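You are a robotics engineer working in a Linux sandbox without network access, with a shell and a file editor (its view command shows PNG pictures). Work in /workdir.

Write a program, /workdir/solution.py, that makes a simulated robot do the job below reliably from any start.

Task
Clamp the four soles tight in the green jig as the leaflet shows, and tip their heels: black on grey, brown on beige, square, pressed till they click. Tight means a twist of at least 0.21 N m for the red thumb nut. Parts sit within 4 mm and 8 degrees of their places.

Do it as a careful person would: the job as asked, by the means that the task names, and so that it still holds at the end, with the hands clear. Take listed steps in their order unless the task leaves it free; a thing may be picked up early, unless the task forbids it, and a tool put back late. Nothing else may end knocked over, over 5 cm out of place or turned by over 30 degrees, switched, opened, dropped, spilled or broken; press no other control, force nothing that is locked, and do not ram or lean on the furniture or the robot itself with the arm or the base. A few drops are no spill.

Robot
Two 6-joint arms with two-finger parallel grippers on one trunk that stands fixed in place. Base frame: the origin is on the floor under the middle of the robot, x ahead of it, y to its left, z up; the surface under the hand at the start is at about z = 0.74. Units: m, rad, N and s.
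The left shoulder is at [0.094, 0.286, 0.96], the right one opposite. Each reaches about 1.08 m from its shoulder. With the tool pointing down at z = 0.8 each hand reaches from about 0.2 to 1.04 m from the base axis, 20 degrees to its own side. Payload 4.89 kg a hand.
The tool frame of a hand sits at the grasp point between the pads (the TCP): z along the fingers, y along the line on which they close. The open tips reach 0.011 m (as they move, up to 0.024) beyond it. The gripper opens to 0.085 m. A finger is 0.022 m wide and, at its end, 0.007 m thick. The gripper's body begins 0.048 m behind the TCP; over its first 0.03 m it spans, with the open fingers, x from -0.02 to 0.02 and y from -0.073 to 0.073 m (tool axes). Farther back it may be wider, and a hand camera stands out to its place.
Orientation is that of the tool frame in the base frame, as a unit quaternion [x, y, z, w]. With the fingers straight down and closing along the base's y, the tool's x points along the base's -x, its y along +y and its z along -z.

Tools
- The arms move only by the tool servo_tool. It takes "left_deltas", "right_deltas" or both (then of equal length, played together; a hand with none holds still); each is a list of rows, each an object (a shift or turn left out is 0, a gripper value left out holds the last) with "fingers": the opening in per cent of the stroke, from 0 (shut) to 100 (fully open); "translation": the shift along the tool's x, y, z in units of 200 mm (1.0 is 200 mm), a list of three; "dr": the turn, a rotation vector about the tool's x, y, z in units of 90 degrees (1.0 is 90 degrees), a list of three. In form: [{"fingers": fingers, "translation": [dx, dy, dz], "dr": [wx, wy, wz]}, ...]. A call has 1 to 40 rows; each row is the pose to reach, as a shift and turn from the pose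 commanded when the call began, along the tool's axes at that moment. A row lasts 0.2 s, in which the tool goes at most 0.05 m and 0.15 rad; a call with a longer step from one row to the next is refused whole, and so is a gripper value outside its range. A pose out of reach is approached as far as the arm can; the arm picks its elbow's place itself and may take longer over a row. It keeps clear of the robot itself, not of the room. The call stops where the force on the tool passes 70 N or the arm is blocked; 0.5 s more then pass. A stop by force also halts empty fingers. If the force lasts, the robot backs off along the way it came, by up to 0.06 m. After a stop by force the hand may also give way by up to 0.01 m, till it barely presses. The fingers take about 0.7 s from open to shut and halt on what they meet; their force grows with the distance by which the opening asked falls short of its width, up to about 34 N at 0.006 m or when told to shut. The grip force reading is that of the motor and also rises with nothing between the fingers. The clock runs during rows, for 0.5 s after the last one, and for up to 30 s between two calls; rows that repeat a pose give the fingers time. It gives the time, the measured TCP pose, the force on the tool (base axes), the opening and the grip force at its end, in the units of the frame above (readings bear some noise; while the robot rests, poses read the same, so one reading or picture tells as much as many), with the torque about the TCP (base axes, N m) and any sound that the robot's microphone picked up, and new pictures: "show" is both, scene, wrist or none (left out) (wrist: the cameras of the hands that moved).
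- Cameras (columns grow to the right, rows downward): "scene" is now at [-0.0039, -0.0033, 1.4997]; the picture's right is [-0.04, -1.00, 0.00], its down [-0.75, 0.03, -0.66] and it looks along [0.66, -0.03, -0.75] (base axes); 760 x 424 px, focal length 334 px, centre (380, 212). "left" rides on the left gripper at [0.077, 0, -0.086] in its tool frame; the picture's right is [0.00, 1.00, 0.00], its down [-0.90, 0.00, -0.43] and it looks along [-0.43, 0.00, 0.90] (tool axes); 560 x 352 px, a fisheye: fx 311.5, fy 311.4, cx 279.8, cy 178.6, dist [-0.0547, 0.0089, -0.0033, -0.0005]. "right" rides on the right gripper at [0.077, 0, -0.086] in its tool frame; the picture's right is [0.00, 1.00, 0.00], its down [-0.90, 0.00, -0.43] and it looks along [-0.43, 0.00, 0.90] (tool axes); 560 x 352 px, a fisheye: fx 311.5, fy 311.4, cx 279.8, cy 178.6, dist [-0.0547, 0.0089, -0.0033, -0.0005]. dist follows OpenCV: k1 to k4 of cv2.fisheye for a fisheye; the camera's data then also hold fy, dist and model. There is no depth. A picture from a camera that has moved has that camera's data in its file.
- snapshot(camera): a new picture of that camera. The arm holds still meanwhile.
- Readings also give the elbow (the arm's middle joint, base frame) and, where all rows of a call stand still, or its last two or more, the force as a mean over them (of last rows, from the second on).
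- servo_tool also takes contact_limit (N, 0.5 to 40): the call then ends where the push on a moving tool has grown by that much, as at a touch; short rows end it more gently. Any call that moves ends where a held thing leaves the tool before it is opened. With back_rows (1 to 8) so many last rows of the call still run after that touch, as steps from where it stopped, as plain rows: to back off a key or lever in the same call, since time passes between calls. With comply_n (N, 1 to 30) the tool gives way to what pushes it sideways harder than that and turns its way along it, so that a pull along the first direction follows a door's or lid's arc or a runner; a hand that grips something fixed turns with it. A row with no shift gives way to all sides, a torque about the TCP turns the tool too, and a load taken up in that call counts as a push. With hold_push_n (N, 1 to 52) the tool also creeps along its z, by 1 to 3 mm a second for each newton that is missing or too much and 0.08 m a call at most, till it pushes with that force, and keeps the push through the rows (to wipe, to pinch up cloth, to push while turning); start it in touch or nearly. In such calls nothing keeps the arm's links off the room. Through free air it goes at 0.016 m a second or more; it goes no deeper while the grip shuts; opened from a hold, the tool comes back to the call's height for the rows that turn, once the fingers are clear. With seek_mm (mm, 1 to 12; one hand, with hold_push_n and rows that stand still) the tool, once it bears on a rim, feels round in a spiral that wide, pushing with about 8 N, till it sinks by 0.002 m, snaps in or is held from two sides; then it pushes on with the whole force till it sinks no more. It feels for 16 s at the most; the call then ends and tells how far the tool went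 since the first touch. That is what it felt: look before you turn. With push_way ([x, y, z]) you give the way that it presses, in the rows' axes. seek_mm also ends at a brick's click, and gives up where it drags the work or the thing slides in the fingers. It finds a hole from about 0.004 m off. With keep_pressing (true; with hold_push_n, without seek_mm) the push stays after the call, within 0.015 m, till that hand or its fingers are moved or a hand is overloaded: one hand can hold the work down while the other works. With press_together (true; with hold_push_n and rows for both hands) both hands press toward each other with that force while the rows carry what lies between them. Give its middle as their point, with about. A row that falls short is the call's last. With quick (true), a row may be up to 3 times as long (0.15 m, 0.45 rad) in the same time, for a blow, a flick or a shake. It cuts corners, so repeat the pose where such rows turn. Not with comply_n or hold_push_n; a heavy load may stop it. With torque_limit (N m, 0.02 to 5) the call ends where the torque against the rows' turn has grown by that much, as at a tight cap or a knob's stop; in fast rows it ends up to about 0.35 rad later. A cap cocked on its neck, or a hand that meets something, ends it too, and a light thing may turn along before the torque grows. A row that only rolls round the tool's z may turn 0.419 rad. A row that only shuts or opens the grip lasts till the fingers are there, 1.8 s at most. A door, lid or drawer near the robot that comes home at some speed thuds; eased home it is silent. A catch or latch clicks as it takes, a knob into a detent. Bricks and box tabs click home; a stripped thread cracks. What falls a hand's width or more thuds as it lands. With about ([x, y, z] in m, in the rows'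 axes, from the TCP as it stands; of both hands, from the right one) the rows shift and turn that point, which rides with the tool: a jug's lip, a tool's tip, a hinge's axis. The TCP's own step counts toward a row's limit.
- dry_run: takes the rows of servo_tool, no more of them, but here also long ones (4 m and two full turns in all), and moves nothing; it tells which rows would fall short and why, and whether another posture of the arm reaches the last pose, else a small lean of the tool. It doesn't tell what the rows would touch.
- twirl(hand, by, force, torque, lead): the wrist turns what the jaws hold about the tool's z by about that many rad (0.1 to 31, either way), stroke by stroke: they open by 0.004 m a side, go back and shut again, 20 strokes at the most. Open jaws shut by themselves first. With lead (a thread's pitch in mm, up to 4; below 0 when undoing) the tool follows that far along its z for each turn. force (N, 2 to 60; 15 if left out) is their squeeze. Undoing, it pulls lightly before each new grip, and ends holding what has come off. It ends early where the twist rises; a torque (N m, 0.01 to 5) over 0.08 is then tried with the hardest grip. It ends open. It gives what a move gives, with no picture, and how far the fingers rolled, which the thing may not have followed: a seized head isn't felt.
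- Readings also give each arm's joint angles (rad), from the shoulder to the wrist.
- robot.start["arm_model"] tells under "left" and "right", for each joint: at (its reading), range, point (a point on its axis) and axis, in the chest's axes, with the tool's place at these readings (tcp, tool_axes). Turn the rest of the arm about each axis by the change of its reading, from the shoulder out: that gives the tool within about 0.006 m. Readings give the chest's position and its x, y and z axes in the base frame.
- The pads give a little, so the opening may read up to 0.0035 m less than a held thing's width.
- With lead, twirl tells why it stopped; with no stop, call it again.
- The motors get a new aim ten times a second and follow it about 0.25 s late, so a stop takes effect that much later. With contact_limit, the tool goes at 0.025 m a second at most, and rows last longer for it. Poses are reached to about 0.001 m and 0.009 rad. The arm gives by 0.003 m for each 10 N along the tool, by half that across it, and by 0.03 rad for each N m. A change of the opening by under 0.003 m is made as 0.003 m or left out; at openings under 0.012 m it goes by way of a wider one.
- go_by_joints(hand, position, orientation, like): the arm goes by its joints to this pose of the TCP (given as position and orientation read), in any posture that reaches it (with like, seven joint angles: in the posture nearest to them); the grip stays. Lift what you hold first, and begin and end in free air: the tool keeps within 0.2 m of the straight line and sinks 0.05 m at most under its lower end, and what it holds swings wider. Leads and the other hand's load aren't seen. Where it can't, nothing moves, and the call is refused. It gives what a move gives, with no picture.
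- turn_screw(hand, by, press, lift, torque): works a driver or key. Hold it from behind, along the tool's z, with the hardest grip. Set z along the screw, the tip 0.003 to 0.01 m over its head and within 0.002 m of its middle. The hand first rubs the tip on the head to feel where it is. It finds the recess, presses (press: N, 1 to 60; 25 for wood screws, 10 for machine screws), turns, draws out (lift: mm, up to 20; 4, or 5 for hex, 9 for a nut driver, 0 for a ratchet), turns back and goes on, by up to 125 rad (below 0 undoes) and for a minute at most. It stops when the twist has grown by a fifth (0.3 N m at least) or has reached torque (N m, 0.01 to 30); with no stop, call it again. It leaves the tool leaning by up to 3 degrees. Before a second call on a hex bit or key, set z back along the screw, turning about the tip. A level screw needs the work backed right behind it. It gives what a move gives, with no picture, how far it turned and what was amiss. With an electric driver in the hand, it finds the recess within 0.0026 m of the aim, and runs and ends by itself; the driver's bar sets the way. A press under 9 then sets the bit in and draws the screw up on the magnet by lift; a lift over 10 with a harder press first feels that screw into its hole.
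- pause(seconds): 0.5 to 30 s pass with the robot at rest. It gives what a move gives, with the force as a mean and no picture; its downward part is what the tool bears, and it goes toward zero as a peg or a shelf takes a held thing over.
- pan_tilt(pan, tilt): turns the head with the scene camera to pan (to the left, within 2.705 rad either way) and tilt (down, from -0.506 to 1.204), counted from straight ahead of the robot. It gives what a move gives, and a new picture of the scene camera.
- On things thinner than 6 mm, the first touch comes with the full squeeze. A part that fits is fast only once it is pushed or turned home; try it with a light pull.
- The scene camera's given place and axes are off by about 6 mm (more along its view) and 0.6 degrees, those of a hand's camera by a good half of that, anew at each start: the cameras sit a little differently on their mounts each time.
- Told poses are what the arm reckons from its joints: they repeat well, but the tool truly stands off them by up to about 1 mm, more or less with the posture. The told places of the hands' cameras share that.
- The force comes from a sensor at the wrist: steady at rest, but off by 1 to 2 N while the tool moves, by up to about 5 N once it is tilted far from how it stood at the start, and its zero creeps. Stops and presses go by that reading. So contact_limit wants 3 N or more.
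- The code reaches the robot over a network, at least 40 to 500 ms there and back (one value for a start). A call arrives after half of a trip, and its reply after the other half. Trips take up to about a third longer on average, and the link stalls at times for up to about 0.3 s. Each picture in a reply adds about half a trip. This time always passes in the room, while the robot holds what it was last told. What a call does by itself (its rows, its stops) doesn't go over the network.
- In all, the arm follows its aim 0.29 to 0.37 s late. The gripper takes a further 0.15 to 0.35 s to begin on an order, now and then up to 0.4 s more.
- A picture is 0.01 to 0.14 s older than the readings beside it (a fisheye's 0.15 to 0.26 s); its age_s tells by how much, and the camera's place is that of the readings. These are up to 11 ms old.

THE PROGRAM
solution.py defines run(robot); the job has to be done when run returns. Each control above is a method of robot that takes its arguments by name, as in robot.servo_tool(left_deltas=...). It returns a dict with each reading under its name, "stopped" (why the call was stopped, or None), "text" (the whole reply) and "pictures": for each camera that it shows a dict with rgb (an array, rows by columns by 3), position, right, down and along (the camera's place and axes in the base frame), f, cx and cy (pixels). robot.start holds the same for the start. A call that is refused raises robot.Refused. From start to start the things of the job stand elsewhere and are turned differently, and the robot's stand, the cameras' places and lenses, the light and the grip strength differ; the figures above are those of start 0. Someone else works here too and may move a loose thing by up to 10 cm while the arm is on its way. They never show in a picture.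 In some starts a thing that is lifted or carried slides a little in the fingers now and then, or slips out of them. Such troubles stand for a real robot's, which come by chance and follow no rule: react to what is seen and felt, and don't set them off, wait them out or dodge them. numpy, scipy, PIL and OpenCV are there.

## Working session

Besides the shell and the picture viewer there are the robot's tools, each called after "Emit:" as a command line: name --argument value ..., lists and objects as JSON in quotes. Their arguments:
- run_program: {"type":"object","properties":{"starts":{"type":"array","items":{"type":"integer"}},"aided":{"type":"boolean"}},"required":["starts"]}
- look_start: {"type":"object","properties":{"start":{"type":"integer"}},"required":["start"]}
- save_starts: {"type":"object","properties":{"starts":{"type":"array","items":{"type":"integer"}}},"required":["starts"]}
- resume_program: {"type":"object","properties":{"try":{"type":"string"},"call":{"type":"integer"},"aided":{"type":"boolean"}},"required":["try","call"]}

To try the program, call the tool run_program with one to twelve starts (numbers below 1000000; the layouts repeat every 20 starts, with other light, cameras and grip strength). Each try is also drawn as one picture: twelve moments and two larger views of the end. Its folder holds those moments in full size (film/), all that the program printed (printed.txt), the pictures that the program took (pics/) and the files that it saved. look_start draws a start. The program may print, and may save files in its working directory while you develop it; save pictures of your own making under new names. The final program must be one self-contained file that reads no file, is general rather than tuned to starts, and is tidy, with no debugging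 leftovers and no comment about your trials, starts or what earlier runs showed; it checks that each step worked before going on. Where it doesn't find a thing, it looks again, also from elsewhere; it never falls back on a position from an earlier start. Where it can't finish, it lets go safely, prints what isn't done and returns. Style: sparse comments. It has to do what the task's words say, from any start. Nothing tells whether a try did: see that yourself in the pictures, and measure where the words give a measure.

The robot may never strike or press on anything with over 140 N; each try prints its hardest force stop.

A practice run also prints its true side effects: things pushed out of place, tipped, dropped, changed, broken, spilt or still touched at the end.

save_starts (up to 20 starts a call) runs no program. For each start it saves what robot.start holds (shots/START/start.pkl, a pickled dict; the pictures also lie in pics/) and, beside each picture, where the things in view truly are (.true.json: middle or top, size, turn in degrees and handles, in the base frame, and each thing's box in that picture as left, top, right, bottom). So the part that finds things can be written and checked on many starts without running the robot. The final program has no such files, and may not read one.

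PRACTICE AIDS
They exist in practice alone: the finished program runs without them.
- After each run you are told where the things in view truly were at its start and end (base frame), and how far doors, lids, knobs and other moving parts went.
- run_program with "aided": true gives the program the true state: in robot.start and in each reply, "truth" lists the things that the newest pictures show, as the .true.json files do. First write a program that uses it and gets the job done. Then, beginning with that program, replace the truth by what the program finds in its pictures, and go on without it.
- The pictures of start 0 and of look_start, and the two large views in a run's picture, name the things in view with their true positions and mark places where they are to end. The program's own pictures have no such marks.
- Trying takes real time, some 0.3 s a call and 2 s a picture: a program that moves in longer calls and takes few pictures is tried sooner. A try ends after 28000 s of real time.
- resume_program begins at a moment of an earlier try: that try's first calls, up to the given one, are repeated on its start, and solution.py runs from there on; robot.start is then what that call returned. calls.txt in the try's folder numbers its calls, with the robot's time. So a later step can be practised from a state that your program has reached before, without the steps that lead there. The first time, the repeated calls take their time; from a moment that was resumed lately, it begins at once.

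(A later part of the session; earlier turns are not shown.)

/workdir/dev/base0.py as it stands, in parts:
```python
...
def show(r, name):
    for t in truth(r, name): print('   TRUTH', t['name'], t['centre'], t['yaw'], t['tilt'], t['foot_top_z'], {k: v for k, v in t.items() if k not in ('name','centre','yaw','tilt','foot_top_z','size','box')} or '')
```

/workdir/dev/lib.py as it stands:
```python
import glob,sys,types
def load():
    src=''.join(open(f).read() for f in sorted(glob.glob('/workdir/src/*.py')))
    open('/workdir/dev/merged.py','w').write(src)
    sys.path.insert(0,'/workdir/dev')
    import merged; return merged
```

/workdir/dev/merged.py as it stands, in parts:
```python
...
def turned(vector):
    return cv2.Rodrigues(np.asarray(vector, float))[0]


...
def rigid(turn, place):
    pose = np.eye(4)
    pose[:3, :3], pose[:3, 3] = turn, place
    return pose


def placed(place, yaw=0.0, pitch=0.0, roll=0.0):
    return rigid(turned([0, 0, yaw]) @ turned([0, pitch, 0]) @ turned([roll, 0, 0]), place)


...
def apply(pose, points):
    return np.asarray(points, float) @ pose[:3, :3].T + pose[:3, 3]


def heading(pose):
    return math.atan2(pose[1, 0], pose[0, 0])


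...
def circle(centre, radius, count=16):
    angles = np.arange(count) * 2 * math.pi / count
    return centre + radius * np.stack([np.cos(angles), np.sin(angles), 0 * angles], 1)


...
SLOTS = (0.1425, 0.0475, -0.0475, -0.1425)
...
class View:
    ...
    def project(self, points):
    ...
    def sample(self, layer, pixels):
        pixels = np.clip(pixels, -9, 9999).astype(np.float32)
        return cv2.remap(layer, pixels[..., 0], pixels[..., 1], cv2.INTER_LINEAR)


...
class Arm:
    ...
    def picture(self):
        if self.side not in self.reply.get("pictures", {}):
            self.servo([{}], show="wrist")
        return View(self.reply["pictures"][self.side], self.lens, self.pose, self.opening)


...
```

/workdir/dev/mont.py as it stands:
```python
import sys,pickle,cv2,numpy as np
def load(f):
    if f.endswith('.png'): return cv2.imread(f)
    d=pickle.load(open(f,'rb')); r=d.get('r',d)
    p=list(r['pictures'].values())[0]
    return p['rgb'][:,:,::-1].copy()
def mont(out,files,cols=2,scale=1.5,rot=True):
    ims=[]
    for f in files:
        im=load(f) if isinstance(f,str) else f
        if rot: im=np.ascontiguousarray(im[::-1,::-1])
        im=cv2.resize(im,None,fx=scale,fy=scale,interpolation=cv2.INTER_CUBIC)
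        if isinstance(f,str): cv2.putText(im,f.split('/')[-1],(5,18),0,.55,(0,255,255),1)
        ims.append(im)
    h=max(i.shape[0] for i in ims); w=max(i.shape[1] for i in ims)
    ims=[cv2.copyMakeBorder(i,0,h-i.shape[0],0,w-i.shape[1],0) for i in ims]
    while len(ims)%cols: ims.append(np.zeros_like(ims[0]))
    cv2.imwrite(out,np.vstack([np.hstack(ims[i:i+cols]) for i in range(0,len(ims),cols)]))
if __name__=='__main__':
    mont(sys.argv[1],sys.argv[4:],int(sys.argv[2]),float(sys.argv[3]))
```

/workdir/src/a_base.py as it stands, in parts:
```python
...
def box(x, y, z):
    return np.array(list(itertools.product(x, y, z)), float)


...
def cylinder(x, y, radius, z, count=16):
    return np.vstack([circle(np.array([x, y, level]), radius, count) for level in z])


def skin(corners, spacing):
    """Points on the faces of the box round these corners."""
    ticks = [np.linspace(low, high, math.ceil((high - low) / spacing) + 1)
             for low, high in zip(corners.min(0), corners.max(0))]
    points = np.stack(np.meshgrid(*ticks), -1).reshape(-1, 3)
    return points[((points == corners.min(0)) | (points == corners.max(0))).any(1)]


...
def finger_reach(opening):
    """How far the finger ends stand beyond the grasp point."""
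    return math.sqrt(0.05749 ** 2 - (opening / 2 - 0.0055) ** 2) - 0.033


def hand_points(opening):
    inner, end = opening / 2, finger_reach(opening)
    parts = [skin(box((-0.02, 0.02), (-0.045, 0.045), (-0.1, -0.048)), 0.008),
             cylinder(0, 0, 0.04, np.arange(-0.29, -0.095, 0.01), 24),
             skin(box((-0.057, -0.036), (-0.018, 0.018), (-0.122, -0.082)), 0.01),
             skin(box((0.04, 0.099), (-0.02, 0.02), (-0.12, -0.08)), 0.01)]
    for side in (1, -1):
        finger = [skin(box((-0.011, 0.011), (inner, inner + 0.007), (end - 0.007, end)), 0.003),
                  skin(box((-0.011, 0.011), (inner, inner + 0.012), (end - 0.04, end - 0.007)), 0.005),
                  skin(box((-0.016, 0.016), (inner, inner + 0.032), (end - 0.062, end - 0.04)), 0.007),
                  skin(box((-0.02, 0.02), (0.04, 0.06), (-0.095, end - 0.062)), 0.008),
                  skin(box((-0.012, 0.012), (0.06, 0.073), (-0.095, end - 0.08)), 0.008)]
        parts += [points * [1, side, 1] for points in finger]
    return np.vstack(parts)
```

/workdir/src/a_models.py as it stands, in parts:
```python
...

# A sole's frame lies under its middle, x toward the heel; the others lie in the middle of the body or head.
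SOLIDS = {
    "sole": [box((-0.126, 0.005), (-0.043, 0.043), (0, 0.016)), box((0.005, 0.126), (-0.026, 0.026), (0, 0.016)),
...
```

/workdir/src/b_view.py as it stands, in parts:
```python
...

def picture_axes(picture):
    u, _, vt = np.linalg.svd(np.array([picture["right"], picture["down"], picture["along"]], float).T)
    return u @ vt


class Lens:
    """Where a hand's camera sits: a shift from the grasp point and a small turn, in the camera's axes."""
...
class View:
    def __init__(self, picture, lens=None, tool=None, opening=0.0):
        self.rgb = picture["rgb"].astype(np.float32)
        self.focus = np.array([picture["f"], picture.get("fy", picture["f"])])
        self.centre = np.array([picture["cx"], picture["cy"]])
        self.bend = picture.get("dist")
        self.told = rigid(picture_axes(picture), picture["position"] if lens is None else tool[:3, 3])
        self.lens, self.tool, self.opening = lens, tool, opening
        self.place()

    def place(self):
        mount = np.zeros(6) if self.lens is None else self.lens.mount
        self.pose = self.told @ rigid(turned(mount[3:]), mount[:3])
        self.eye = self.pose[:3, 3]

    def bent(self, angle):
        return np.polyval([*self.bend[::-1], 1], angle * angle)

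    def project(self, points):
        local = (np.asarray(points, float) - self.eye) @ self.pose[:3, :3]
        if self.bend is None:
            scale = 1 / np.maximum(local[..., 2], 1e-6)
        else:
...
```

View /workdir/v/m.png

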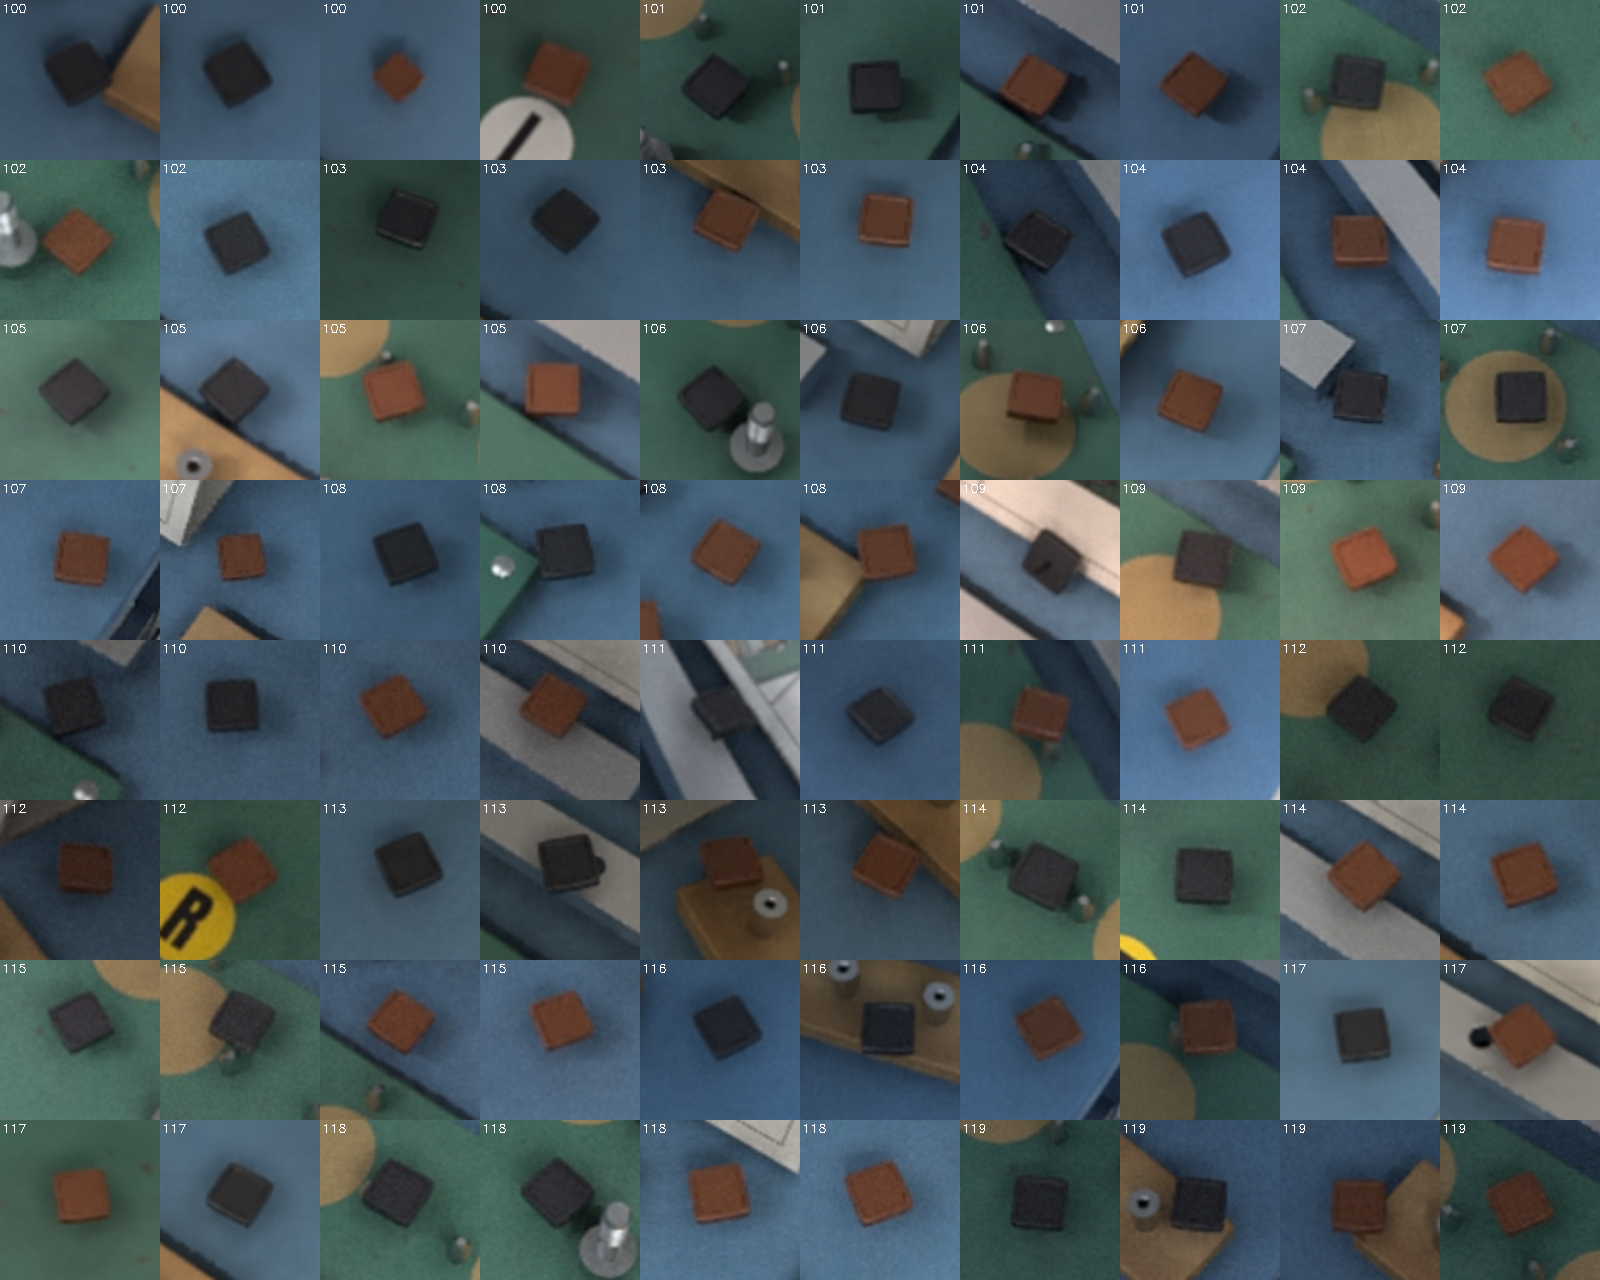

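```bash
cd /workdir; cat > dev/col0.py <<'E'
import sys,pickle,glob,numpy as np,cv2; sys.path.insert(0,'/workdir/dev')
import lib; lib.load(); from merged import *
np.set_printoptions(precision=2,suppress=True,linewidth=200)
for f in sorted(glob.glob('runs/01[789]*/data.pkl'))[:8]:
    D=pickle.load(open(f,'rb')); jig=D['jig']
    print(f)
    for x in D['data']:
        v=View(x['pic']); L=np.log(v.rgb+4)
        def at(p):
            px=v.project(apply(jig,p)); ok=(px[:,0]>5)&(px[:,0]<555)&(px[:,1]>5)&(px[:,1]<240)
            return np.median(v.sample(L,px[None])[0][ok],0) if ok.sum()>4 else np.full(3,np.nan)
        if x['tag'] in('survey0','survey1','survey3','survey4'):
            t=at(np.vstack([circle(np.array([-.21,y,-.012]),.01) for y in (-.1,0,.1)])); j=at(np.vstack([circle(np.array([-.05,y,0]),.02) for y in (-.1,0,.1)]))
            w=at(np.vstack([circle(np.array([-.109,y,0]),.013) for y in (.1425,-.0475)]))
            print(x['side'],x['tag'],'table',t,'jig',j,'white',w,'mean',v.rgb.mean((0,1)),'jig-table',j-t,'white-jig',w-j)
E
python3 dev/col0.py | cut -c1-200
```

```text
runs/017_start100/data.pkl
left survey0 table [4.42 4.67 4.87] jig [4.17 4.5  4.41] white [5.26 5.24 5.22] mean [69.32 83.39 86.95] jig-table [-0.25 -0.17 -0.46] white-jig [1.09 0.74 0.82]
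left survey1 table [4.43 4.69 4.9 ] jig [4.18 4.54 4.44] white [5.32 5.3  5.28] mean [76.33 89.98 90.45] jig-table [-0.25 -0.15 -0.46] white-jig [1.15 0.76 0.84]
left survey3 table [nan nan nan] jig [4.33 4.55 4.49] white [nan nan nan] mean [75.13 84.6  85.23] jig-table [nan nan nan] white-jig [nan nan nan]
left survey4 table [4.6  4.81 4.99] jig [4.3  4.6  4.51] white [5.34 5.33 5.31] mean [72.16 84.77 93.4 ] jig-table [-0.3  -0.21 -0.48] white-jig [1.04 0.73 0.81]
right survey0 table [4.44 4.69 4.88] jig [4.12 4.47 4.34] white [5.14 5.11 5.07] mean [79.26 92.77 94.73] jig-table [-0.32 -0.22 -0.54] white-jig [1.01 0.64 0.73]
right survey1 table [4.45 4.67 4.85] jig [4.2  4.47 4.36] white [5.17 5.13 5.1 ] mean [74.81 86.14 86.1 ] jig-table [-0.25 -0.2  -0.48] white-jig [0.97 0.67 0.74]
right survey3 table [nan nan nan] jig [3.85 4.2  4.08] white [nan nan nan] mean [74.46 83.73 83.86] jig-table [nan nan nan] white-jig [nan nan nan]
right survey4 table [4.17 4.44 4.63] jig [4.06 4.43 4.3 ] white [5.1  5.09 5.05] mean [104.1  111.35 112.71] jig-table [-0.1  -0.01 -0.33] white-jig [1.04 0.66 0.75]
runs/018_start101/data.pkl
left survey0 table [4.38 4.67 4.92] jig [4.19 4.59 4.54] white [4.23 4.56 4.6 ] mean [ 74.9   94.02 103.8 ] jig-table [-0.19 -0.08 -0.39] white-jig [ 0.04 -0.03  0.06]
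left survey1 table [4.43 4.7  4.93] jig [4.3  4.64 4.59] white [4.45 4.67 4.76] mean [ 79.05  95.83 103.92] jig-table [-0.13 -0.06 -0.34] white-jig [0.16 0.03 0.16]
left survey3 table [nan nan nan] jig [3.88 4.27 4.21] white [nan nan nan] mean [69.69 84.45 92.56] jig-table [nan nan nan] white-jig [nan nan nan]
left survey4 table [4.14 4.49 4.76] jig [4.09 4.52 4.45] white [3.98 4.39 4.36] mean [ 80.89 100.   116.85] jig-table [-0.06  0.02 -0.31] white-jig [-0.11 -0.12 -0.09]
right survey0 table [4.47 4.72 4.93] jig [4.07 4.44 4.35] white [4.16 4.48 4.44] mean [62.68 77.68 83.36] jig-table [-0.4  -0.29 -0.58] white-jig [0.09 0.04 0.09]
right survey1 table [4.42 4.71 4.93] jig [4.1  4.48 4.41] white [4.16 4.54 4.47] mean [66.88 81.68 83.97] jig-table [-0.31 -0.23 -0.52] white-jig [0.06 0.06 0.06]
right survey3 table [nan nan nan] jig [4.29 4.58 4.52] white [nan nan nan] mean [66.89 78.46 81.96] jig-table [nan nan nan] white-jig [nan nan nan]
right survey4 table [4.39 4.65 4.84] jig [3.98 4.36 4.27] white [4.14 4.47 4.4 ] mean [67.7  77.33 82.68] jig-table [-0.41 -0.29 -0.57] white-jig [0.16 0.11 0.12]
runs/018_start102/data.pkl
left survey0 table [4.58 4.85 5.  ] jig [4.28 4.64 4.51] white [5.38 5.38 5.33] mean [ 84.98 104.42 105.  ] jig-table [-0.3 -0.2 -0.5] white-jig [1.1  0.74 0.82]
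left survey1 table [4.57 4.82 4.98] jig [4.39 4.72 4.6 ] white [5.44 5.44 5.39] mean [ 89.75 107.65 105.08] jig-table [-0.17 -0.1  -0.38] white-jig [1.05 0.72 0.8 ]
left survey3 table [nan nan nan] jig [4.4  4.72 4.59] white [nan nan nan] mean [ 90.42 106.51 105.14] jig-table [nan nan nan] white-jig [nan nan nan]
left survey4 table [4.5  4.75 4.9 ] jig [4.16 4.54 4.39] white [4.97 4.99 4.93] mean [76.17 93.37 99.28] jig-table [-0.34 -0.21 -0.51] white-jig [0.81 0.45 0.54]
right survey0 table [4.75 5.03 5.17] jig [4.47 4.84 4.72] white [5.46 5.49 5.46] mean [ 99.06 122.37 123.24] jig-table [-0.28 -0.19 -0.45] white-jig [0.99 0.65 0.74]
right survey1 table [4.73 4.99 5.14] jig [4.44 4.77 4.66] white [5.46 5.48 5.45] mean [ 93.59 114.44 112.79] jig-table [-0.29 -0.23 -0.48] white-jig [1.02 0.71 0.79]
right survey3 table [nan nan nan] jig [4.44 4.75 4.65] white [nan nan nan] mean [ 92.66 109.71 108.22] jig-table [nan nan nan] white-jig [nan nan nan]
right survey4 table [4.69 4.97 5.13] jig [4.42 4.8  4.68] white [5.42 5.45 5.41] mean [121.07 137.93 138.65] jig-table [-0.27 -0.18 -0.46] white-jig [1.   0.65 0.74]
runs/018_start103/data.pkl
left survey0 table [4.31 4.58 4.76] jig [4.   4.37 4.26] white [5.17 5.17 5.14] mean [60.84 74.83 76.94] jig-table [-0.31 -0.21 -0.5 ] white-jig [1.17 0.8  0.88]
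left survey1 table [4.22 4.5  4.68] jig [3.9  4.3  4.17] white [5.09 5.08 5.06] mean [59.47 72.11 71.88] jig-table [-0.32 -0.2  -0.51] white-jig [1.19 0.78 0.89]
left survey3 table [nan nan nan] jig [4.   4.24 4.17] white [nan nan nan] mean [61.88 71.13 70.67] jig-table [nan nan nan] white-jig [nan nan nan]
left survey4 table [4.25 4.49 4.66] jig [3.9  4.25 4.14] white [4.91 4.9  4.89] mean [52.42 64.06 70.15] jig-table [-0.35 -0.24 -0.51] white-jig [1.01 0.65 0.75]
right survey0 table [4.33 4.63 4.81] jig [3.98 4.36 4.24] white [5.02 5.02 4.98] mean [67.39 82.65 84.36] jig-table [-0.36 -0.27 -0.57] white-jig [1.05 0.67 0.74]
right survey1 table [4.52 4.78 4.94] jig [4.21 4.52 4.42] white [5.28 5.29 5.26] mean [80.38 95.56 94.6 ] jig-table [-0.32 -0.25 -0.52] white-jig [1.08 0.77 0.84]
right survey3 table [nan nan nan] jig [3.82 4.21 4.08] white [nan nan nan] mean [67.99 79.18 78.06] jig-table [nan nan nan] white-jig [nan nan nan]
right survey4 table [4.19 4.5  4.69] jig [4.   4.4  4.28] white [5.05 5.08 5.04] mean [100.53 111.82 112.7 ] jig-table [-0.18 -0.1  -0.42] white-jig [1.05 0.67 0.76]
runs/018_start104/data.pkl
left survey0 table [4.36 4.69 4.95] jig [4.14 4.53 4.51] white [5.2  5.25 5.3 ] mean [65.33 85.39 95.97] jig-table [-0.23 -0.16 -0.44] white-jig [1.06 0.72 0.78]
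left survey1 table [4.41 4.75 5.02] jig [4.13 4.58 4.56] white [5.28 5.33 5.37] mean [ 73.91  96.11 105.91] jig-table [-0.28 -0.17 -0.47] white-jig [1.16 0.75 0.82]
left survey3 table [nan nan nan] jig [4.39 4.66 4.69] white [nan nan nan] mean [ 75.38  93.04 103.01] jig-table [nan nan nan] white-jig [nan nan nan]
left survey4 table [4.53 4.81 5.04] jig [4.26 4.63 4.62] white [5.28 5.32 5.37] mean [ 66.57  85.65 102.7 ] jig-table [-0.27 -0.18 -0.42] white-jig [1.02 0.69 0.74]
right survey0 table [4.38 4.67 4.91] jig [4.32 4.72 4.66] white [5.3  5.33 5.34] mean [ 92.85 113.41 122.73] jig-table [-0.06  0.05 -0.25] white-jig [0.98 0.61 0.68]
right survey1 table [4.63 4.89 5.13] jig [4.47 4.78 4.75] white [5.33 5.35 5.38] mean [ 97.33 116.43 122.83] jig-table [-0.16 -0.11 -0.38] white-jig [0.87 0.57 0.63]
right survey3 table [nan nan nan] jig [4.36 4.75 4.7 ] white [nan nan nan] mean [ 96.6  113.31 118.33] jig-table [nan nan nan] white-jig [nan nan nan]
right survey4 table [4.34 4.66 4.91] jig [4.32 4.73 4.68] white [5.14 5.24 5.23] mean [129.35 145.21 156.25] jig-table [-0.02  0.07 -0.23] white-jig [0.82 0.5  0.55]
runs/018_start105/data.pkl
left survey0 table [4.61 4.85 5.03] jig [4.41 4.74 4.62] white [5.46 5.43 5.41] mean [ 91.21 108.58 111.6 ] jig-table [-0.2  -0.1  -0.41] white-jig [1.04 0.69 0.79]
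left survey1 table [4.7  4.93 5.1 ] jig [4.57 4.86 4.75] white [5.55 5.53 5.51] mean [104.   120.71 120.77] jig-table [-0.13 -0.07 -0.35] white-jig [0.99 0.67 0.76]
left survey3 table [nan nan nan] jig [4.5  4.72 4.62] white [nan nan nan] mean [101.52 114.89 115.92] jig-table [nan nan nan] white-jig [nan nan nan]
left survey4 table [4.62 4.85 5.03] jig [4.45 4.79 4.67] white [5.48 5.46 5.43] mean [101.53 118.9  129.25] jig-table [-0.17 -0.06 -0.36] white-jig [1.03 0.66 0.76]
right survey0 table [4.85 5.05 5.2 ] jig [4.54 4.83 4.71] white [5.55 5.52 5.48] mean [108.46 125.44 126.88] jig-table [-0.32 -0.21 -0.49] white-jig [1.01 0.68 0.77]
right survey1 table [4.8  5.02 5.17] jig [4.51 4.8  4.68] white [5.56 5.54 5.5 ] mean [102.78 117.94 116.18] jig-table [-0.29 -0.22 -0.49] white-jig [1.05 0.74 0.82]
right survey3 table [nan nan nan] jig [4.47 4.72 4.6 ] white [nan nan nan] mean [ 98.63 108.7  106.92] jig-table [nan nan nan] white-jig [nan nan nan]
right survey4 table [4.66 4.87 5.03] jig [4.37 4.66 4.54] white [5.44 5.41 5.37] mean [115.38 122.42 123.16] jig-table [-0.29 -0.21 -0.49] white-jig [1.07 0.75 0.83]
runs/018_start106/data.pkl
left survey0 table [4.47 4.76 4.97] jig [4.3  4.69 4.6 ] white [4.87 5.02 4.99] mean [ 82.03 103.24 109.07] jig-table [-0.16 -0.07 -0.36] white-jig [0.57 0.33 0.39]
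left survey1 table [4.57 4.85 5.05] jig [4.43 4.78 4.71] white [5.16 5.28 5.26] mean [ 91.64 112.92 116.59] jig-table [-0.13 -0.06 -0.34] white-jig [0.73 0.49 0.54]
left survey3 table [nan nan nan] jig [4.3  4.64 4.56] white [nan nan nan] mean [ 81.65  98.68 102.48] jig-table [nan nan nan] white-jig [nan nan nan]
left survey4 table [4.51 4.81 5.01] jig [4.3  4.71 4.62] white [4.4  4.73 4.66] mean [ 87.84 110.13 123.64] jig-table [-0.21 -0.09 -0.39] white-jig [0.09 0.02 0.04]
right survey0 table [4.61 4.86 5.03] jig [4.3  4.64 4.52] white [5.33 5.33 5.3 ] mean [80.15 96.58 98.18] jig-table [-0.31 -0.22 -0.51] white-jig [1.02 0.69 0.77]
right survey1 table [4.53 4.8  4.97] jig [4.27 4.59 4.49] white [5.27 5.27 5.24] mean [78.1  93.33 92.35] jig-table [-0.26 -0.2  -0.48] white-jig [1.   0.67 0.75]
right survey3 table [nan nan nan] jig [4.5  4.76 4.67] white [nan nan nan] mean [85.42 98.06 97.27] jig-table [nan nan nan] white-jig [nan nan nan]
right survey4 table [4.62 4.85 5.01] jig [4.33 4.67 4.56] white [5.35 5.36 5.33] mean [ 97.56 107.93 109.31] jig-table [-0.29 -0.18 -0.46] white-jig [1.03 0.69 0.77]
runs/018_start107/data.pkl
left survey0 table [4.57 4.82 4.99] jig [4.38 4.71 4.59] white [5.32 5.32 5.29] mean [ 88.46 106.55 108.5 ] jig-table [-0.19 -0.1  -0.4 ] white-jig [0.94 0.61 0.69]
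left survey1 table [4.59 4.83 5.  ] jig [4.49 4.8  4.68] white [5.49 5.47 5.43] mean [ 95.77 112.86 112.31] jig-table [-0.09 -0.03 -0.32] white-jig [0.99 0.67 0.75]
left survey3 table [nan nan nan] jig [4.4  4.68 4.57] white [nan nan nan] mean [ 88.83 102.12 102.  ] jig-table [nan nan nan] white-jig [nan nan nan]
left survey4 table [4.64 4.89 5.06] jig [4.45 4.81 4.68] white [5.4  5.41 5.37] mean [ 95.63 113.74 122.67] jig-table [-0.19 -0.08 -0.38] white-jig [0.95 0.61 0.69]
right survey0 table [4.64 4.9  5.09] jig [4.34 4.7  4.61] white [5.41 5.42 5.41] mean [ 83.42 102.37 107.38] jig-table [-0.3  -0.2  -0.49] white-jig [1.07 0.72 0.8 ]
right survey1 table [4.58 4.85 5.04] jig [4.33 4.67 4.59] white [5.38 5.39 5.38] mean [ 83.72 101.19 102.83] jig-table [-0.25 -0.18 -0.46] white-jig [1.05 0.72 0.79]
right survey3 table [nan nan nan] jig [4.4  4.69 4.61] white [nan nan nan] mean [80.47 93.84 95.61] jig-table [nan nan nan] white-jig [nan nan nan]
right survey4 table [4.62 4.89 5.08] jig [4.39 4.75 4.66] white [5.02 5.07 5.07] mean [102.78 115.71 120.09] jig-table [-0.23 -0.13 -0.42] white-jig [0.63 0.31 0.41]
```

```bash
cd /workdir; cat > dev/t.py <<'E'
import sys,pickle,glob,json,numpy as np,cv2; sys.path.insert(0,'/workdir/dev')
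import lib; lib.load(); from merged import *
from mont import mont
off=json.load(open('dev/off.json'))
ims=[]
for f in sorted(glob.glob('runs/01[789]*/data.pkl')):
    D=pickle.load(open(f,'rb')); jig=D['jig']; n=int(f[-12:-9])%20
    print(n,np.round(jig[:2,3]-[.657,0],3),off[str(n)] if isinstance(off,dict) else off[n],end='; ')
    if n in(1,6):
        for x in D['data']:
            if x['tag']=='survey0':
                v=View(x['pic']); im=x['pic']['rgb'][:,:,::-1].copy()
                for y in SLOTS:
                    for c,r in ((-.109,.017),(.0618,.023)):
                        cv2.polylines(im,[np.rint(v.project(apply(jig,circle(np.array([c,y,0]),r)))).astype(np.int32)],True,(0,0,255))
                ims.append(im)
mont('v/m.png',ims,2,1)
E
python3 dev/t.py
```

```text
0 [0. 0.] [0, 0]; 1 [0.   0.15] [0, 0.1]; 2 [ 0.   -0.15] [0, -0.15]; 3 [ 0.   -0.05] [0, -0.05]; 4 [0.1  0.05] [0.1, 0.05]; 5 [0.  0.1] [0, 0.1]; 6 [0.05 0.  ] [0.05, 0]; 7 [ 0.   -0.05] [0, -0.05]; 8 [0.05 0.05] [0.05, 0.05]; 9 [ 0.   -0.05] [0, -0.05]; 10 [ 0.   -0.05] [0, -0.05]; 11 [0.1 0.1] [0.1, 0.1]; 12 [0.1  0.15] [0.1, 0.15]; 13 [0.05 0.05] [0.05, 0.05]; 14 [ 0.   -0.05] [0, -0.05]; 15 [ 0.   -0.15] [0, -0.15]; 16 [ 0.1  -0.05] [0.1, -0.05]; 17 [0.   0.05] [0, 0.05]; 18 [ 0.   -0.05] [0, -0.05]; 19 [ 0.05 -0.05] [0.05, -0.05]; 
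```

View /workdir/v/m.png

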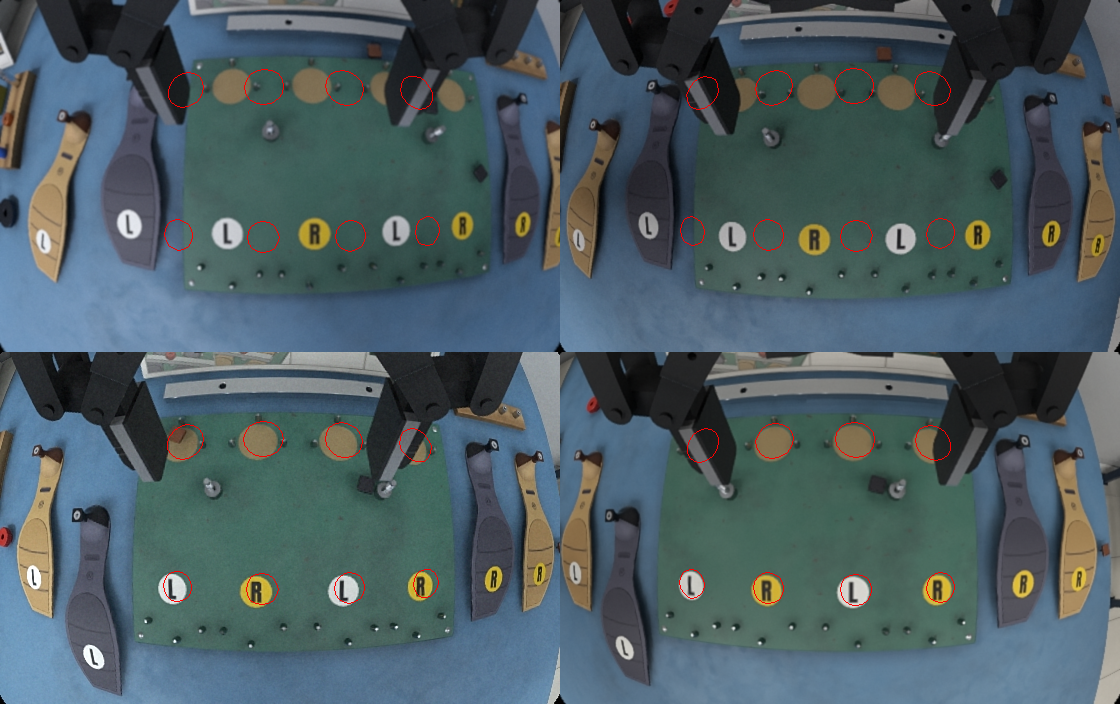

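```bash
cd /workdir; python3 - <<'E'
s=open('src/a_base.py').read()
old=s[s.index('def hand_points'):]
new='''def finger_solids(opening):
    inner, end = opening / 2, finger_reach(opening)
    finger = [box((-0.011, 0.011), (inner, inner + 0.007), (end - 0.007, end)),
              box((-0.011, 0.011), (inner, inner + 0.012), (end - 0.04, end - 0.007)),
              box((-0.016, 0.016), (inner, inner + 0.032), (end - 0.062, end - 0.04)),
              box((-0.02, 0.02), (0.04, 0.06), (-0.095, end - 0.062)),
              box((-0.012, 0.012), (0.06, 0.073), (-0.095, end - 0.08))]
    return finger + [solid * [1, -1, 1] for solid in finger] + [box((-0.02, 0.02), (-0.045, 0.045), (-0.1, -0.048))]


def hand_points(opening):
    """Points all over the hand, its wrist and its camera, in the tool's frame."""
    solids = finger_solids(opening) + [box((-0.057, -0.036), (-0.018, 0.018), (-0.122, -0.082)),
                                       box((0.04, 0.099), (-0.02, 0.02), (-0.12, -0.08))]
    wrist = cylinder(0, 0, 0.04, np.arange(-0.29, -0.095, 0.01), 24)
    return np.vstack([wrist] + [skin(solid, min(0.01, max(0.003, np.ptp(solid, axis=0).min() / 3))) for solid in solids])
'''
open('src/a_base.py','w').write(s.replace(old,new))
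E
cat > dev/t.py <<'E'
import sys,pickle,glob,json,numpy as np,cv2; sys.path.insert(0,'/workdir/dev')
import lib; lib.load(); from merged import *
from mont import mont
print(len(hand_points(.085)))
ims=[]
for f in ['runs/018_start102/data.pkl','runs/018_start105/data.pkl']:
    D=pickle.load(open(f,'rb'))
    for x in [D['data'][5]]+[x for x in D['data'] if x['tag']=='survey5'][1:]:
        v=View(x['pic']); im=x['pic']['rgb'][:,:,::-1].copy()
        for s in finger_solids(x['w']):
            px=v.project(apply(x['tool'],skin(s,.01)))
            cv2.polylines(im,[cv2.convexHull(np.rint(px).astype(np.int32))],True,(0,0,255))
        ims.append(im)
mont('v/m.png',ims,2,1.3)
E
python3 dev/t.py
```

```text
2538
```

View /workdir/v/m.png

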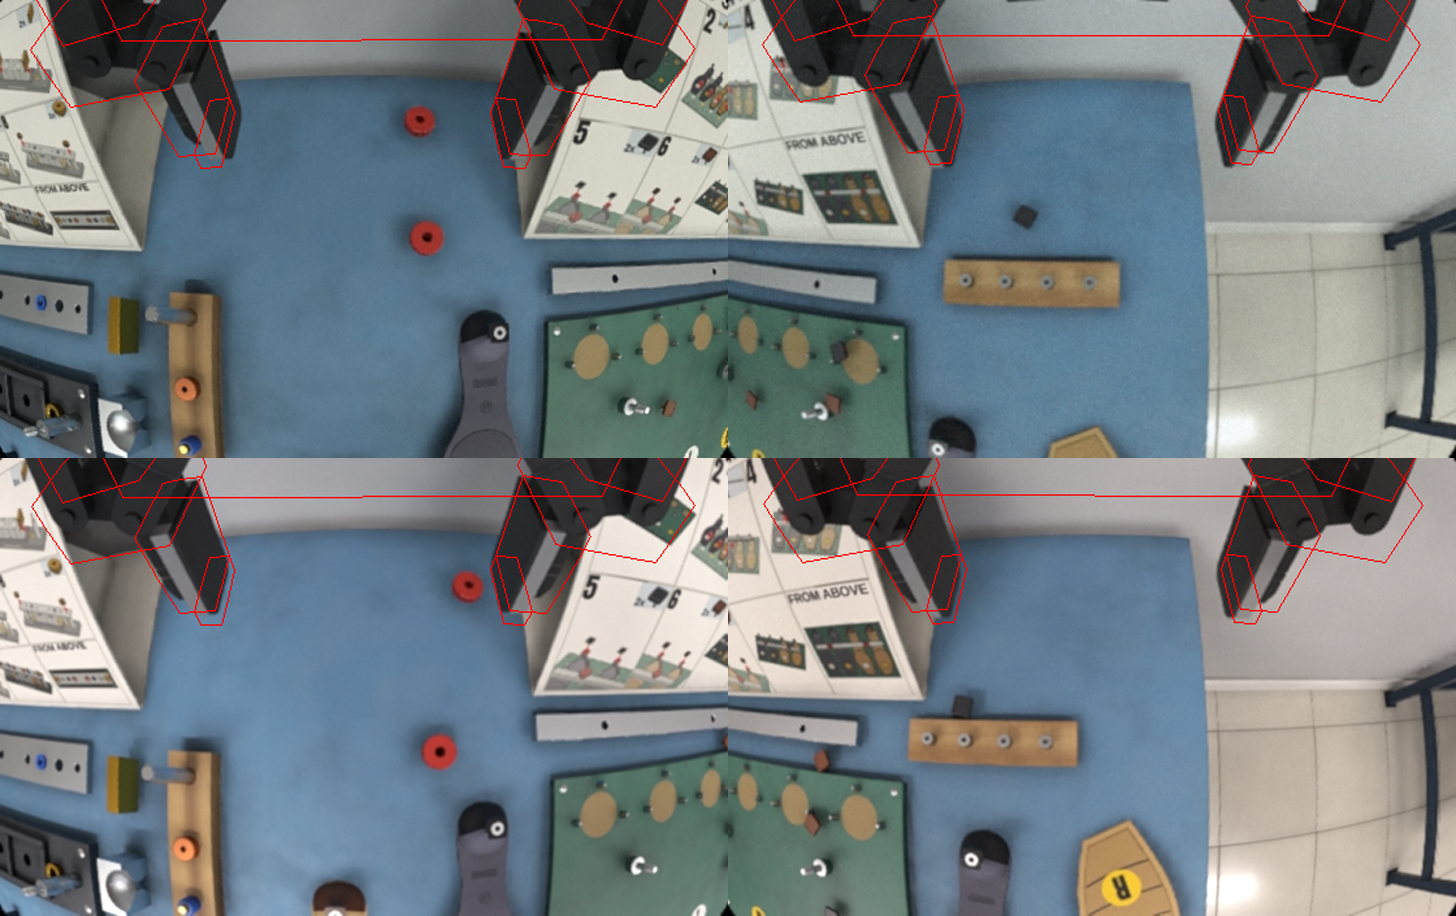

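```bash
cd /workdir; python3 - <<'E'
s=open('src/b_view.py').read()
s=s.replace('''def picture_axes(picture):''','''# Mean and spread of log(red / green), log(blue / green) and log brightness, the last against the table's.
COLOURS = {
    "table": ((-0.27, 0.19, 0.0), (0.1, 0.08, 0.6)),
    "jig": ((-0.35, -0.10, -0.15), (0.12, 0.08, 0.6)),
    "white": ((0.0, -0.02, 0.55), (0.1, 0.1, 0.4)),
    "yellow": ((0.2, -1.2, 0.35), (0.15, 0.6, 0.4)),
    "tan": ((0.17, -0.4, 0.1), (0.12, 0.2, 0.5)),
}


def likeness(tones, colour):
    mean, spread = np.array(COLOURS[colour], np.float32)
    return 1 / (1 + (((tones - mean) / spread) ** 2).sum(-1) ** 3)


def tones_of(rgb):
    """The picture's log colours, freed of the cast and exposure that the table and jig show."""
    red, green, blue = np.moveaxis(np.log(cv2.GaussianBlur(rgb, (0, 0), 0.8) + 4), -1, 0)
    tones = np.stack([red - green, blue - green, (red + green + blue) / 3], -1)
    off = np.vstack([tones[::4, ::4].reshape(-1, 3) - COLOURS[name][0] for name in ("table", "jig")])
    cast = np.zeros(3)
    for width in (0.14, 0.1, 0.07):
        near = np.linalg.norm((off - cast)[:, :2], axis=1) < width
        cast = np.median(off[near], 0) if near.any() else cast
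    return (tones - cast).astype(np.float32)


def picture_axes(picture):''')
s=s.replace('''        self.rgb = picture["rgb"].astype(np.float32)
''','''        self.rgb = picture["rgb"].astype(np.float32)
        self.tones = tones_of(self.rgb)
''')
s=s.replace('''        self.eye = self.pose[:3, 3]
''','''        self.eye = self.pose[:3, 3]

    def mask_hand(self):
        """Marks the pixels that the hand leaves open."""
        hidden = np.zeros(self.rgb.shape[:2], np.uint8)
        for solid in finger_solids(self.opening) if self.lens else ():
            cv2.fillConvexPoly(hidden, cv2.convexHull(self.project(apply(self.tool, skin(solid, 0.02))).astype(np.int32)), 1)
        self.open = 1 - cv2.dilate(hidden, np.ones((9, 9))).astype(np.float32)
''')
s=s.replace('''        self.place()

''','''        self.place()
        self.mask_hand()

''',1)
open('src/b_view.py','w').write(s)
E
cat > src/c_fit.py <<'E'


# ---------------------------------------------------------------- fitting shapes to pictures

def outline(view, pose, solid):
    """Points along the outline of a convex solid, in its own frame, with their pixels and outward normals."""
    rays = apply(pose, solid) - view.eye
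    toward = rays.mean(0) / np.linalg.norm(rays.mean(0))
    flat = rays @ np.linalg.svd(toward[None])[2][1:].T / np.maximum(rays @ toward, 1e-4)[:, None]
    corners = solid[cv2.convexHull(flat.astype(np.float32) * 1000, returnPoints=False)[:, 0]]
    corners = np.vstack([corners, corners[:1]])
    run = np.r_[0, np.linalg.norm(np.diff(view.project(apply(pose, corners)), axis=0), axis=1).cumsum()]
    count = int(np.clip(run[-1] / 2, 12, 60))
    at = (np.arange(count) + 0.5) / count * run[-1]
    points, ahead = (np.stack([np.interp(at + step, run, axis) for axis in corners.T], 1) for step in (0, 0.05))
    pixels = view.project(apply(pose, points))
    normals = (view.project(apply(pose, ahead)) - pixels)[:, ::-1] * [1, -1]
    normals /= np.linalg.norm(normals, axis=1, keepdims=True) + 1e-12
    return points, pixels, normals * np.sign(((pixels - pixels.mean(0)) * normals).sum())


class Edges:
    """Where a view shows the rim of a solid's colour, within reach (pixels) of its outline."""

    def __init__(self, view, pose, solid, colour, reach):
        points, pixels, normals = outline(view, pose, solid)
        steps = np.arange(-reach - 2, reach + 2.1, 0.5)
        lines = pixels[:, None] + steps[:, None] * normals[:, None]
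        seen = view.sample(view.open, lines).min(1) > 0.9
        along = normals[:, None, ::-1] * [1, -1]
        rgb = sum(view.sample(view.rgb, lines + shift * along) for shift in (-1, 0, 1)) / 3
        alike = likeness(view.sample(view.tones, lines), colour)
        slope = np.linalg.norm(rgb[:, 5:-3] - rgb[:, 3:-5], axis=-1)
        rim = alike[:, :-8] - alike[:, 8:]
        best = (slope * (rim + 0.1 * alike[:, :-8])).argmax(1)
        rows = np.arange(len(best))
        near = np.abs(np.arange(slope.shape[1]) - best[:, None]) <= 3
        weight = near * np.maximum(slope - 0.6 * slope[rows, best, None], 0) + 1e-9
        found = seen & (rim[rows, best] > 0.25)
        self.view, self.tried = view, seen.sum()
        self.points, self.normals = points[found], normals[found]
        self.offsets = ((pixels * normals).sum(1) + weight @ steps[4:-4] / weight.sum(1))[found]

    def misses(self, pose):
        return (self.view.project(apply(pose, self.points)) * self.normals).sum(1) - self.offsets


def nudged(pose, change):
    return rigid(turned(change[3:]) @ pose[:3, :3], pose[:3, 3] + change[:3])


def solve(misses, leeway, scale):
    """The change, held within about the leeway, that makes the misses least; far misses count little."""
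    change = np.zeros(len(leeway))
    for _ in range(5):
        now = misses(change * leeway)
        slopes = np.stack([(misses((change + 1e-3 * unit) * leeway) - now) / 1e-3 if free else 0 * now
                           for unit, free in zip(np.eye(len(leeway)), leeway)], 1)
        weighted = slopes.T / (1 + (now / scale) ** 2)
        change -= np.linalg.solve(weighted @ slopes + np.eye(len(leeway)), weighted @ now + change)
    return change * leeway


def fit(views, pose, parts, leeway, reaches=(6, 3, 2)):
    """Moves the pose till the parts' outlines lie on the pictures' edges; also gives the share that do."""
    edges = []
    for reach in reaches:
        edges = [Edges(view, pose, solid, colour, reach) for view in views for solid, colour in parts]

        def misses(change):
            moved = nudged(pose, change)
            return np.concatenate([[]] + [edge.misses(moved) for edge in edges if len(edge.points)])

        pose = nudged(pose, solve(misses, np.array(leeway), reach / 4))
    good = sum((np.abs(edge.misses(pose)) < 0.9).sum() for edge in edges)
    return pose, good / max(sum(edge.tried for edge in edges), 10)


def calibrate(views, jig):
    """Finds the camera's seat on the hand and the jig's pose together, from the marks on the jig."""
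    lens = views[0].lens
    leeway = np.array([0.003, 0.003, 0.003, 0.005, 0.005, 0.005, 0.01, 0.01, 0, 0, 0, 0.03])
    for reach in (10, 6, 3, 2):
        edges = [Edges(view, jig, solid, colour, reach) for view in views for solid, colour in JIG_MARKS]
        mount = lens.mount

        def misses(change):
            lens.mount = mount + change[:6]
            for view in views:
                view.place()
            return np.concatenate([edge.misses(nudged(jig, change[6:])) for edge in edges])

        change = solve(misses, leeway, reach / 4)
        good = (np.abs(misses(change)) < 0.9).sum()
        jig = nudged(jig, change[6:])
    for view in views:
        view.mask_hand()
    return jig, good / max(sum(edge.tried for edge in edges), 200)
E
python3 - <<'E'
s=open('/workdir/src/a_models.py').read()
s=s.replace('''
# A sole's frame''','''JIG_MARKS = ([(cylinder(0.0618, slot, 0.023, [0], 32), "tan") for slot in SLOTS]
             + [(cylinder(-0.109, slot, 0.017, [0], 32), colour) for slot, colour in zip(SLOTS, ("white", "yellow") * 2)])

# A sole's frame''')
open('/workdir/src/a_models.py','w').write(s)
E
cat > dev/data.py <<'E'
import sys,pickle,glob,json,time,numpy as np,cv2; sys.path.insert(0,'/workdir/dev')
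import lib; M=lib.load(); from merged import *
from mont import mont
np.set_printoptions(precision=2,suppress=True,linewidth=200)
off=json.load(open('/workdir/dev/off.json'))
FILES=sorted(glob.glob('/workdir/runs/01[789]*/data.pkl'))
class Set:
    def __init__(s,n,calib=True):
        D=pickle.load(open(FILES[n],'rb')); s.n=n; s.start=D['start']
        s.jig=placed([.657+off[str(n)][0],off[str(n)][1],.752])
        s.lens={k:Lens(s.start['pictures'][k],s.start[k+'_position']) for k in('left','right')}
        if calib:
            C=pickle.load(open('/workdir/dev/calib.pkl','rb'))[n]
            for k in s.lens: s.lens[k].mount=C[k][0]
            s.jigs={k:C[k][1] for k in C}
        s.data=D['data']
        for x in s.data:
            v=x['view']=View(x['pic'],s.lens[x['side']],x['tool'],x['w']); v.truth=x['truth']; v.tag=x['tag']; v.side=x['side']
    def views(s,tag='',side=None): return [x['view'] for x in s.data if (tag in str(x['tag']) if isinstance(tag,str) else tag==x['tag']) and side in(None,x['side'])]
    def things(s,tag='survey'):
        T={}
        for v in s.views(tag):
            for t in v.truth: T[t['name'],tuple(np.round(t['centre'],2))]=t
        return list(T.values())
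E
cat > dev/cal.py <<'E'
from data import *
out={}
for n in range(20):
    S=Set(n,False); out[n]={}
    for side in('left','right'):
        vs=S.views('survey',side)[:4]; t=time.time()
        jig,q=calibrate(vs,nudged(S.jig,np.array([.002,-.002,0,0,0,.005])))
        L=S.lens[side]
        print(n,side,'q%.2f'%q,(L.mount-L.told)*1000,'jig',(jig[:2,3]-S.jig[:2,3])*1000,'%.2f'%np.degrees(heading(jig)),'%.1fs'%(time.time()-t))
        out[n][side]=(L.mount,jig)
pickle.dump(out,open('/workdir/dev/calib.pkl','wb'))
E
python3 dev/cal.py
```

```text
0 left q0.97 [ 0.88 -1.14 -4.71 -6.65  3.99  5.17] jig [-0.03 -0.05] 0.16 0.5s
0 right q0.97 [-2.37  0.13  0.8  -1.76  4.76 -1.08] jig [-0.1  -0.22] 0.09 0.4s
1 left q0.99 [ 2.87  0.28 -4.26  5.54  7.94 -4.62] jig [0.58 0.13] 0.14 0.4s
1 right q1.00 [-1.58  4.19 -6.11 -0.96  6.52 -3.56] jig [-0.67  0.63] 0.01 0.4s
2 left q0.98 [ 2.06 -0.73 -6.4   2.1  -5.75  0.17] jig [-0.91  0.38] 0.04 0.4s
2 right q0.97 [ 0.01  0.84 -2.97 -9.06 -5.24 -1.07] jig [ 0.15 -1.24] -0.09 0.4s
3 left q0.99 [-2.95  3.01 -4.08  6.06  2.58 -0.05] jig [ 0.38 -0.82] 0.08 0.5s
3 right q1.00 [ 3.15 -3.66 -4.79 -1.43 -3.13  2.59] jig [0.04 1.07] 0.01 0.4s
4 left q0.99 [-0.52 -0.22  0.1  -0.03  1.72 -2.96] jig [0.15 0.43] 0.03 0.4s
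4 right q1.00 [-0.31  3.62  4.64 -5.34  1.08 -0.55] jig [-0.15  0.49] 0.11 0.4s
5 left q1.00 [-1.06 -1.29  2.52  1.53  2.85  1.79] jig [0.4  0.12] 0.01 0.4s
5 right q0.99 [-0.9  -0.38 -1.55 -0.22 -4.53  1.25] jig [0.03 0.14] -0.14 0.4s
6 left q0.99 [-4.94  2.03 -1.54 -2.5  -4.84  1.03] jig [-0.77  0.06] -0.13 0.4s
6 right q0.98 [-2.98  3.05 -3.05 -0.43 -0.05  2.01] jig [ 0.01 -0.26] -0.21 0.4s
7 left q0.96 [ 3.23  0.14  0.87 -3.24  4.63 -2.62] jig [-0.16 -0.05] 0.12 0.6s
7 right q0.96 [ 0.55  1.76 -7.94 -3.8  -1.93  4.46] jig [0.64 0.13] -0.11 0.6s
8 left q1.00 [-0.97  4.25  1.2  -4.62  1.81 -4.1 ] jig [-0.05  0.06] 0.16 0.6s
8 right q1.00 [ 1.2  -1.42 -0.05 -6.33  1.84 -4.6 ] jig [-0.23 -0.19] 0.17 0.6s
9 left q1.00 [-1.56  2.33  4.76 -0.19 -1.53 -0.65] jig [-0.27  0.53] 0.01 0.6s
9 right q0.75 [ 1.19  2.14  0.45 -1.23 -0.62 -3.17] jig [0.39 0.24] 0.04 0.5s
10 left q0.99 [ 3.64  1.38 -3.45 -3.62 -4.09 -1.29] jig [ 0.05 -0.57] -0.02 0.6s
10 right q1.00 [-0.99 -2.75 -2.67 -4.38 -3.66 -3.74] jig [-0.16  0.06] -0.02 0.6s
11 left q0.99 [ 1.   -3.41  4.09 -9.41  0.98 -0.42] jig [0.75 0.76] 0.14 0.6s
11 right q0.99 [-1.39  1.4  -6.98 -1.8   3.12 -2.45] jig [ 0.09 -0.7 ] 0.11 0.6s
12 left q0.97 [ 1.43 -0.75 -3.38  1.88  2.89 -3.1 ] jig [0.39 0.12] 0.12 0.6s
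12 right q0.98 [-0.44 -0.99 -0.74  1.84  0.68  8.35] jig [ 0.19 -1.  ] -0.04 0.6s
13 left q0.99 [-1.58  1.08  2.08  8.26  6.68 -3.09] jig [0.11 0.24] 0.14 0.4s
13 right q0.99 [ 3.9  -2.77  3.87 -1.01 -4.12  2.44] jig [0.43 0.17] -0.21 0.4s
14 left q1.00 [-2.19  0.57  4.15 -3.16 -2.43  1.34] jig [0.38 0.14] 0.10 0.5s
14 right q1.00 [ 1.02  2.18  8.19  6.81  7.09 -7.6 ] jig [-0.89  0.28] 0.13 0.6s
15 left q0.98 [ 0.54 -2.71  1.44 -4.7  -1.49 -7.93] jig [-0.9  -0.21] 0.00 0.5s
15 right q0.98 [  1.37  -5.95  -7.04 -10.87  -3.58  -3.53] jig [-0.59 -0.23] 0.12 0.5s
16 left q1.00 [-2.15  2.13 -1.01 -3.79  2.66 -0.68] jig [-0.16  0.25] 0.10 0.5s
16 right q1.00 [ 3.72 -3.48 -1.19 -7.82 -1.43 -0.96] jig [-0.36  0.34] 0.03 0.5s
17 left q1.00 [ 1.52 -0.25 -2.19 -7.49  2.37  2.9 ] jig [-0.01  0.69] 0.14 0.5s
17 right q1.00 [ 0.27  1.16 -5.33  3.36  3.76 -3.  ] jig [-0.27 -0.66] 0.15 0.5s
18 left q1.00 [-1.27  0.88  3.31 -2.34  9.61 -2.02] jig [ 0.44 -0.07] 0.08 0.5s
18 right q0.99 [-1.46  0.34  6.98 -1.98  2.67  1.12] jig [ 0.53 -0.1 ] 0.07 0.5s
19 left q1.00 [ 0.22  1.69  2.76  3.36  4.33 -2.1 ] jig [0.51 0.33] 0.19 0.5s
19 right q1.00 [-0.01  2.57 -0.94 -5.7  -2.64  2.77] jig [ 0.47 -0.79] 0.00 0.5s
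```

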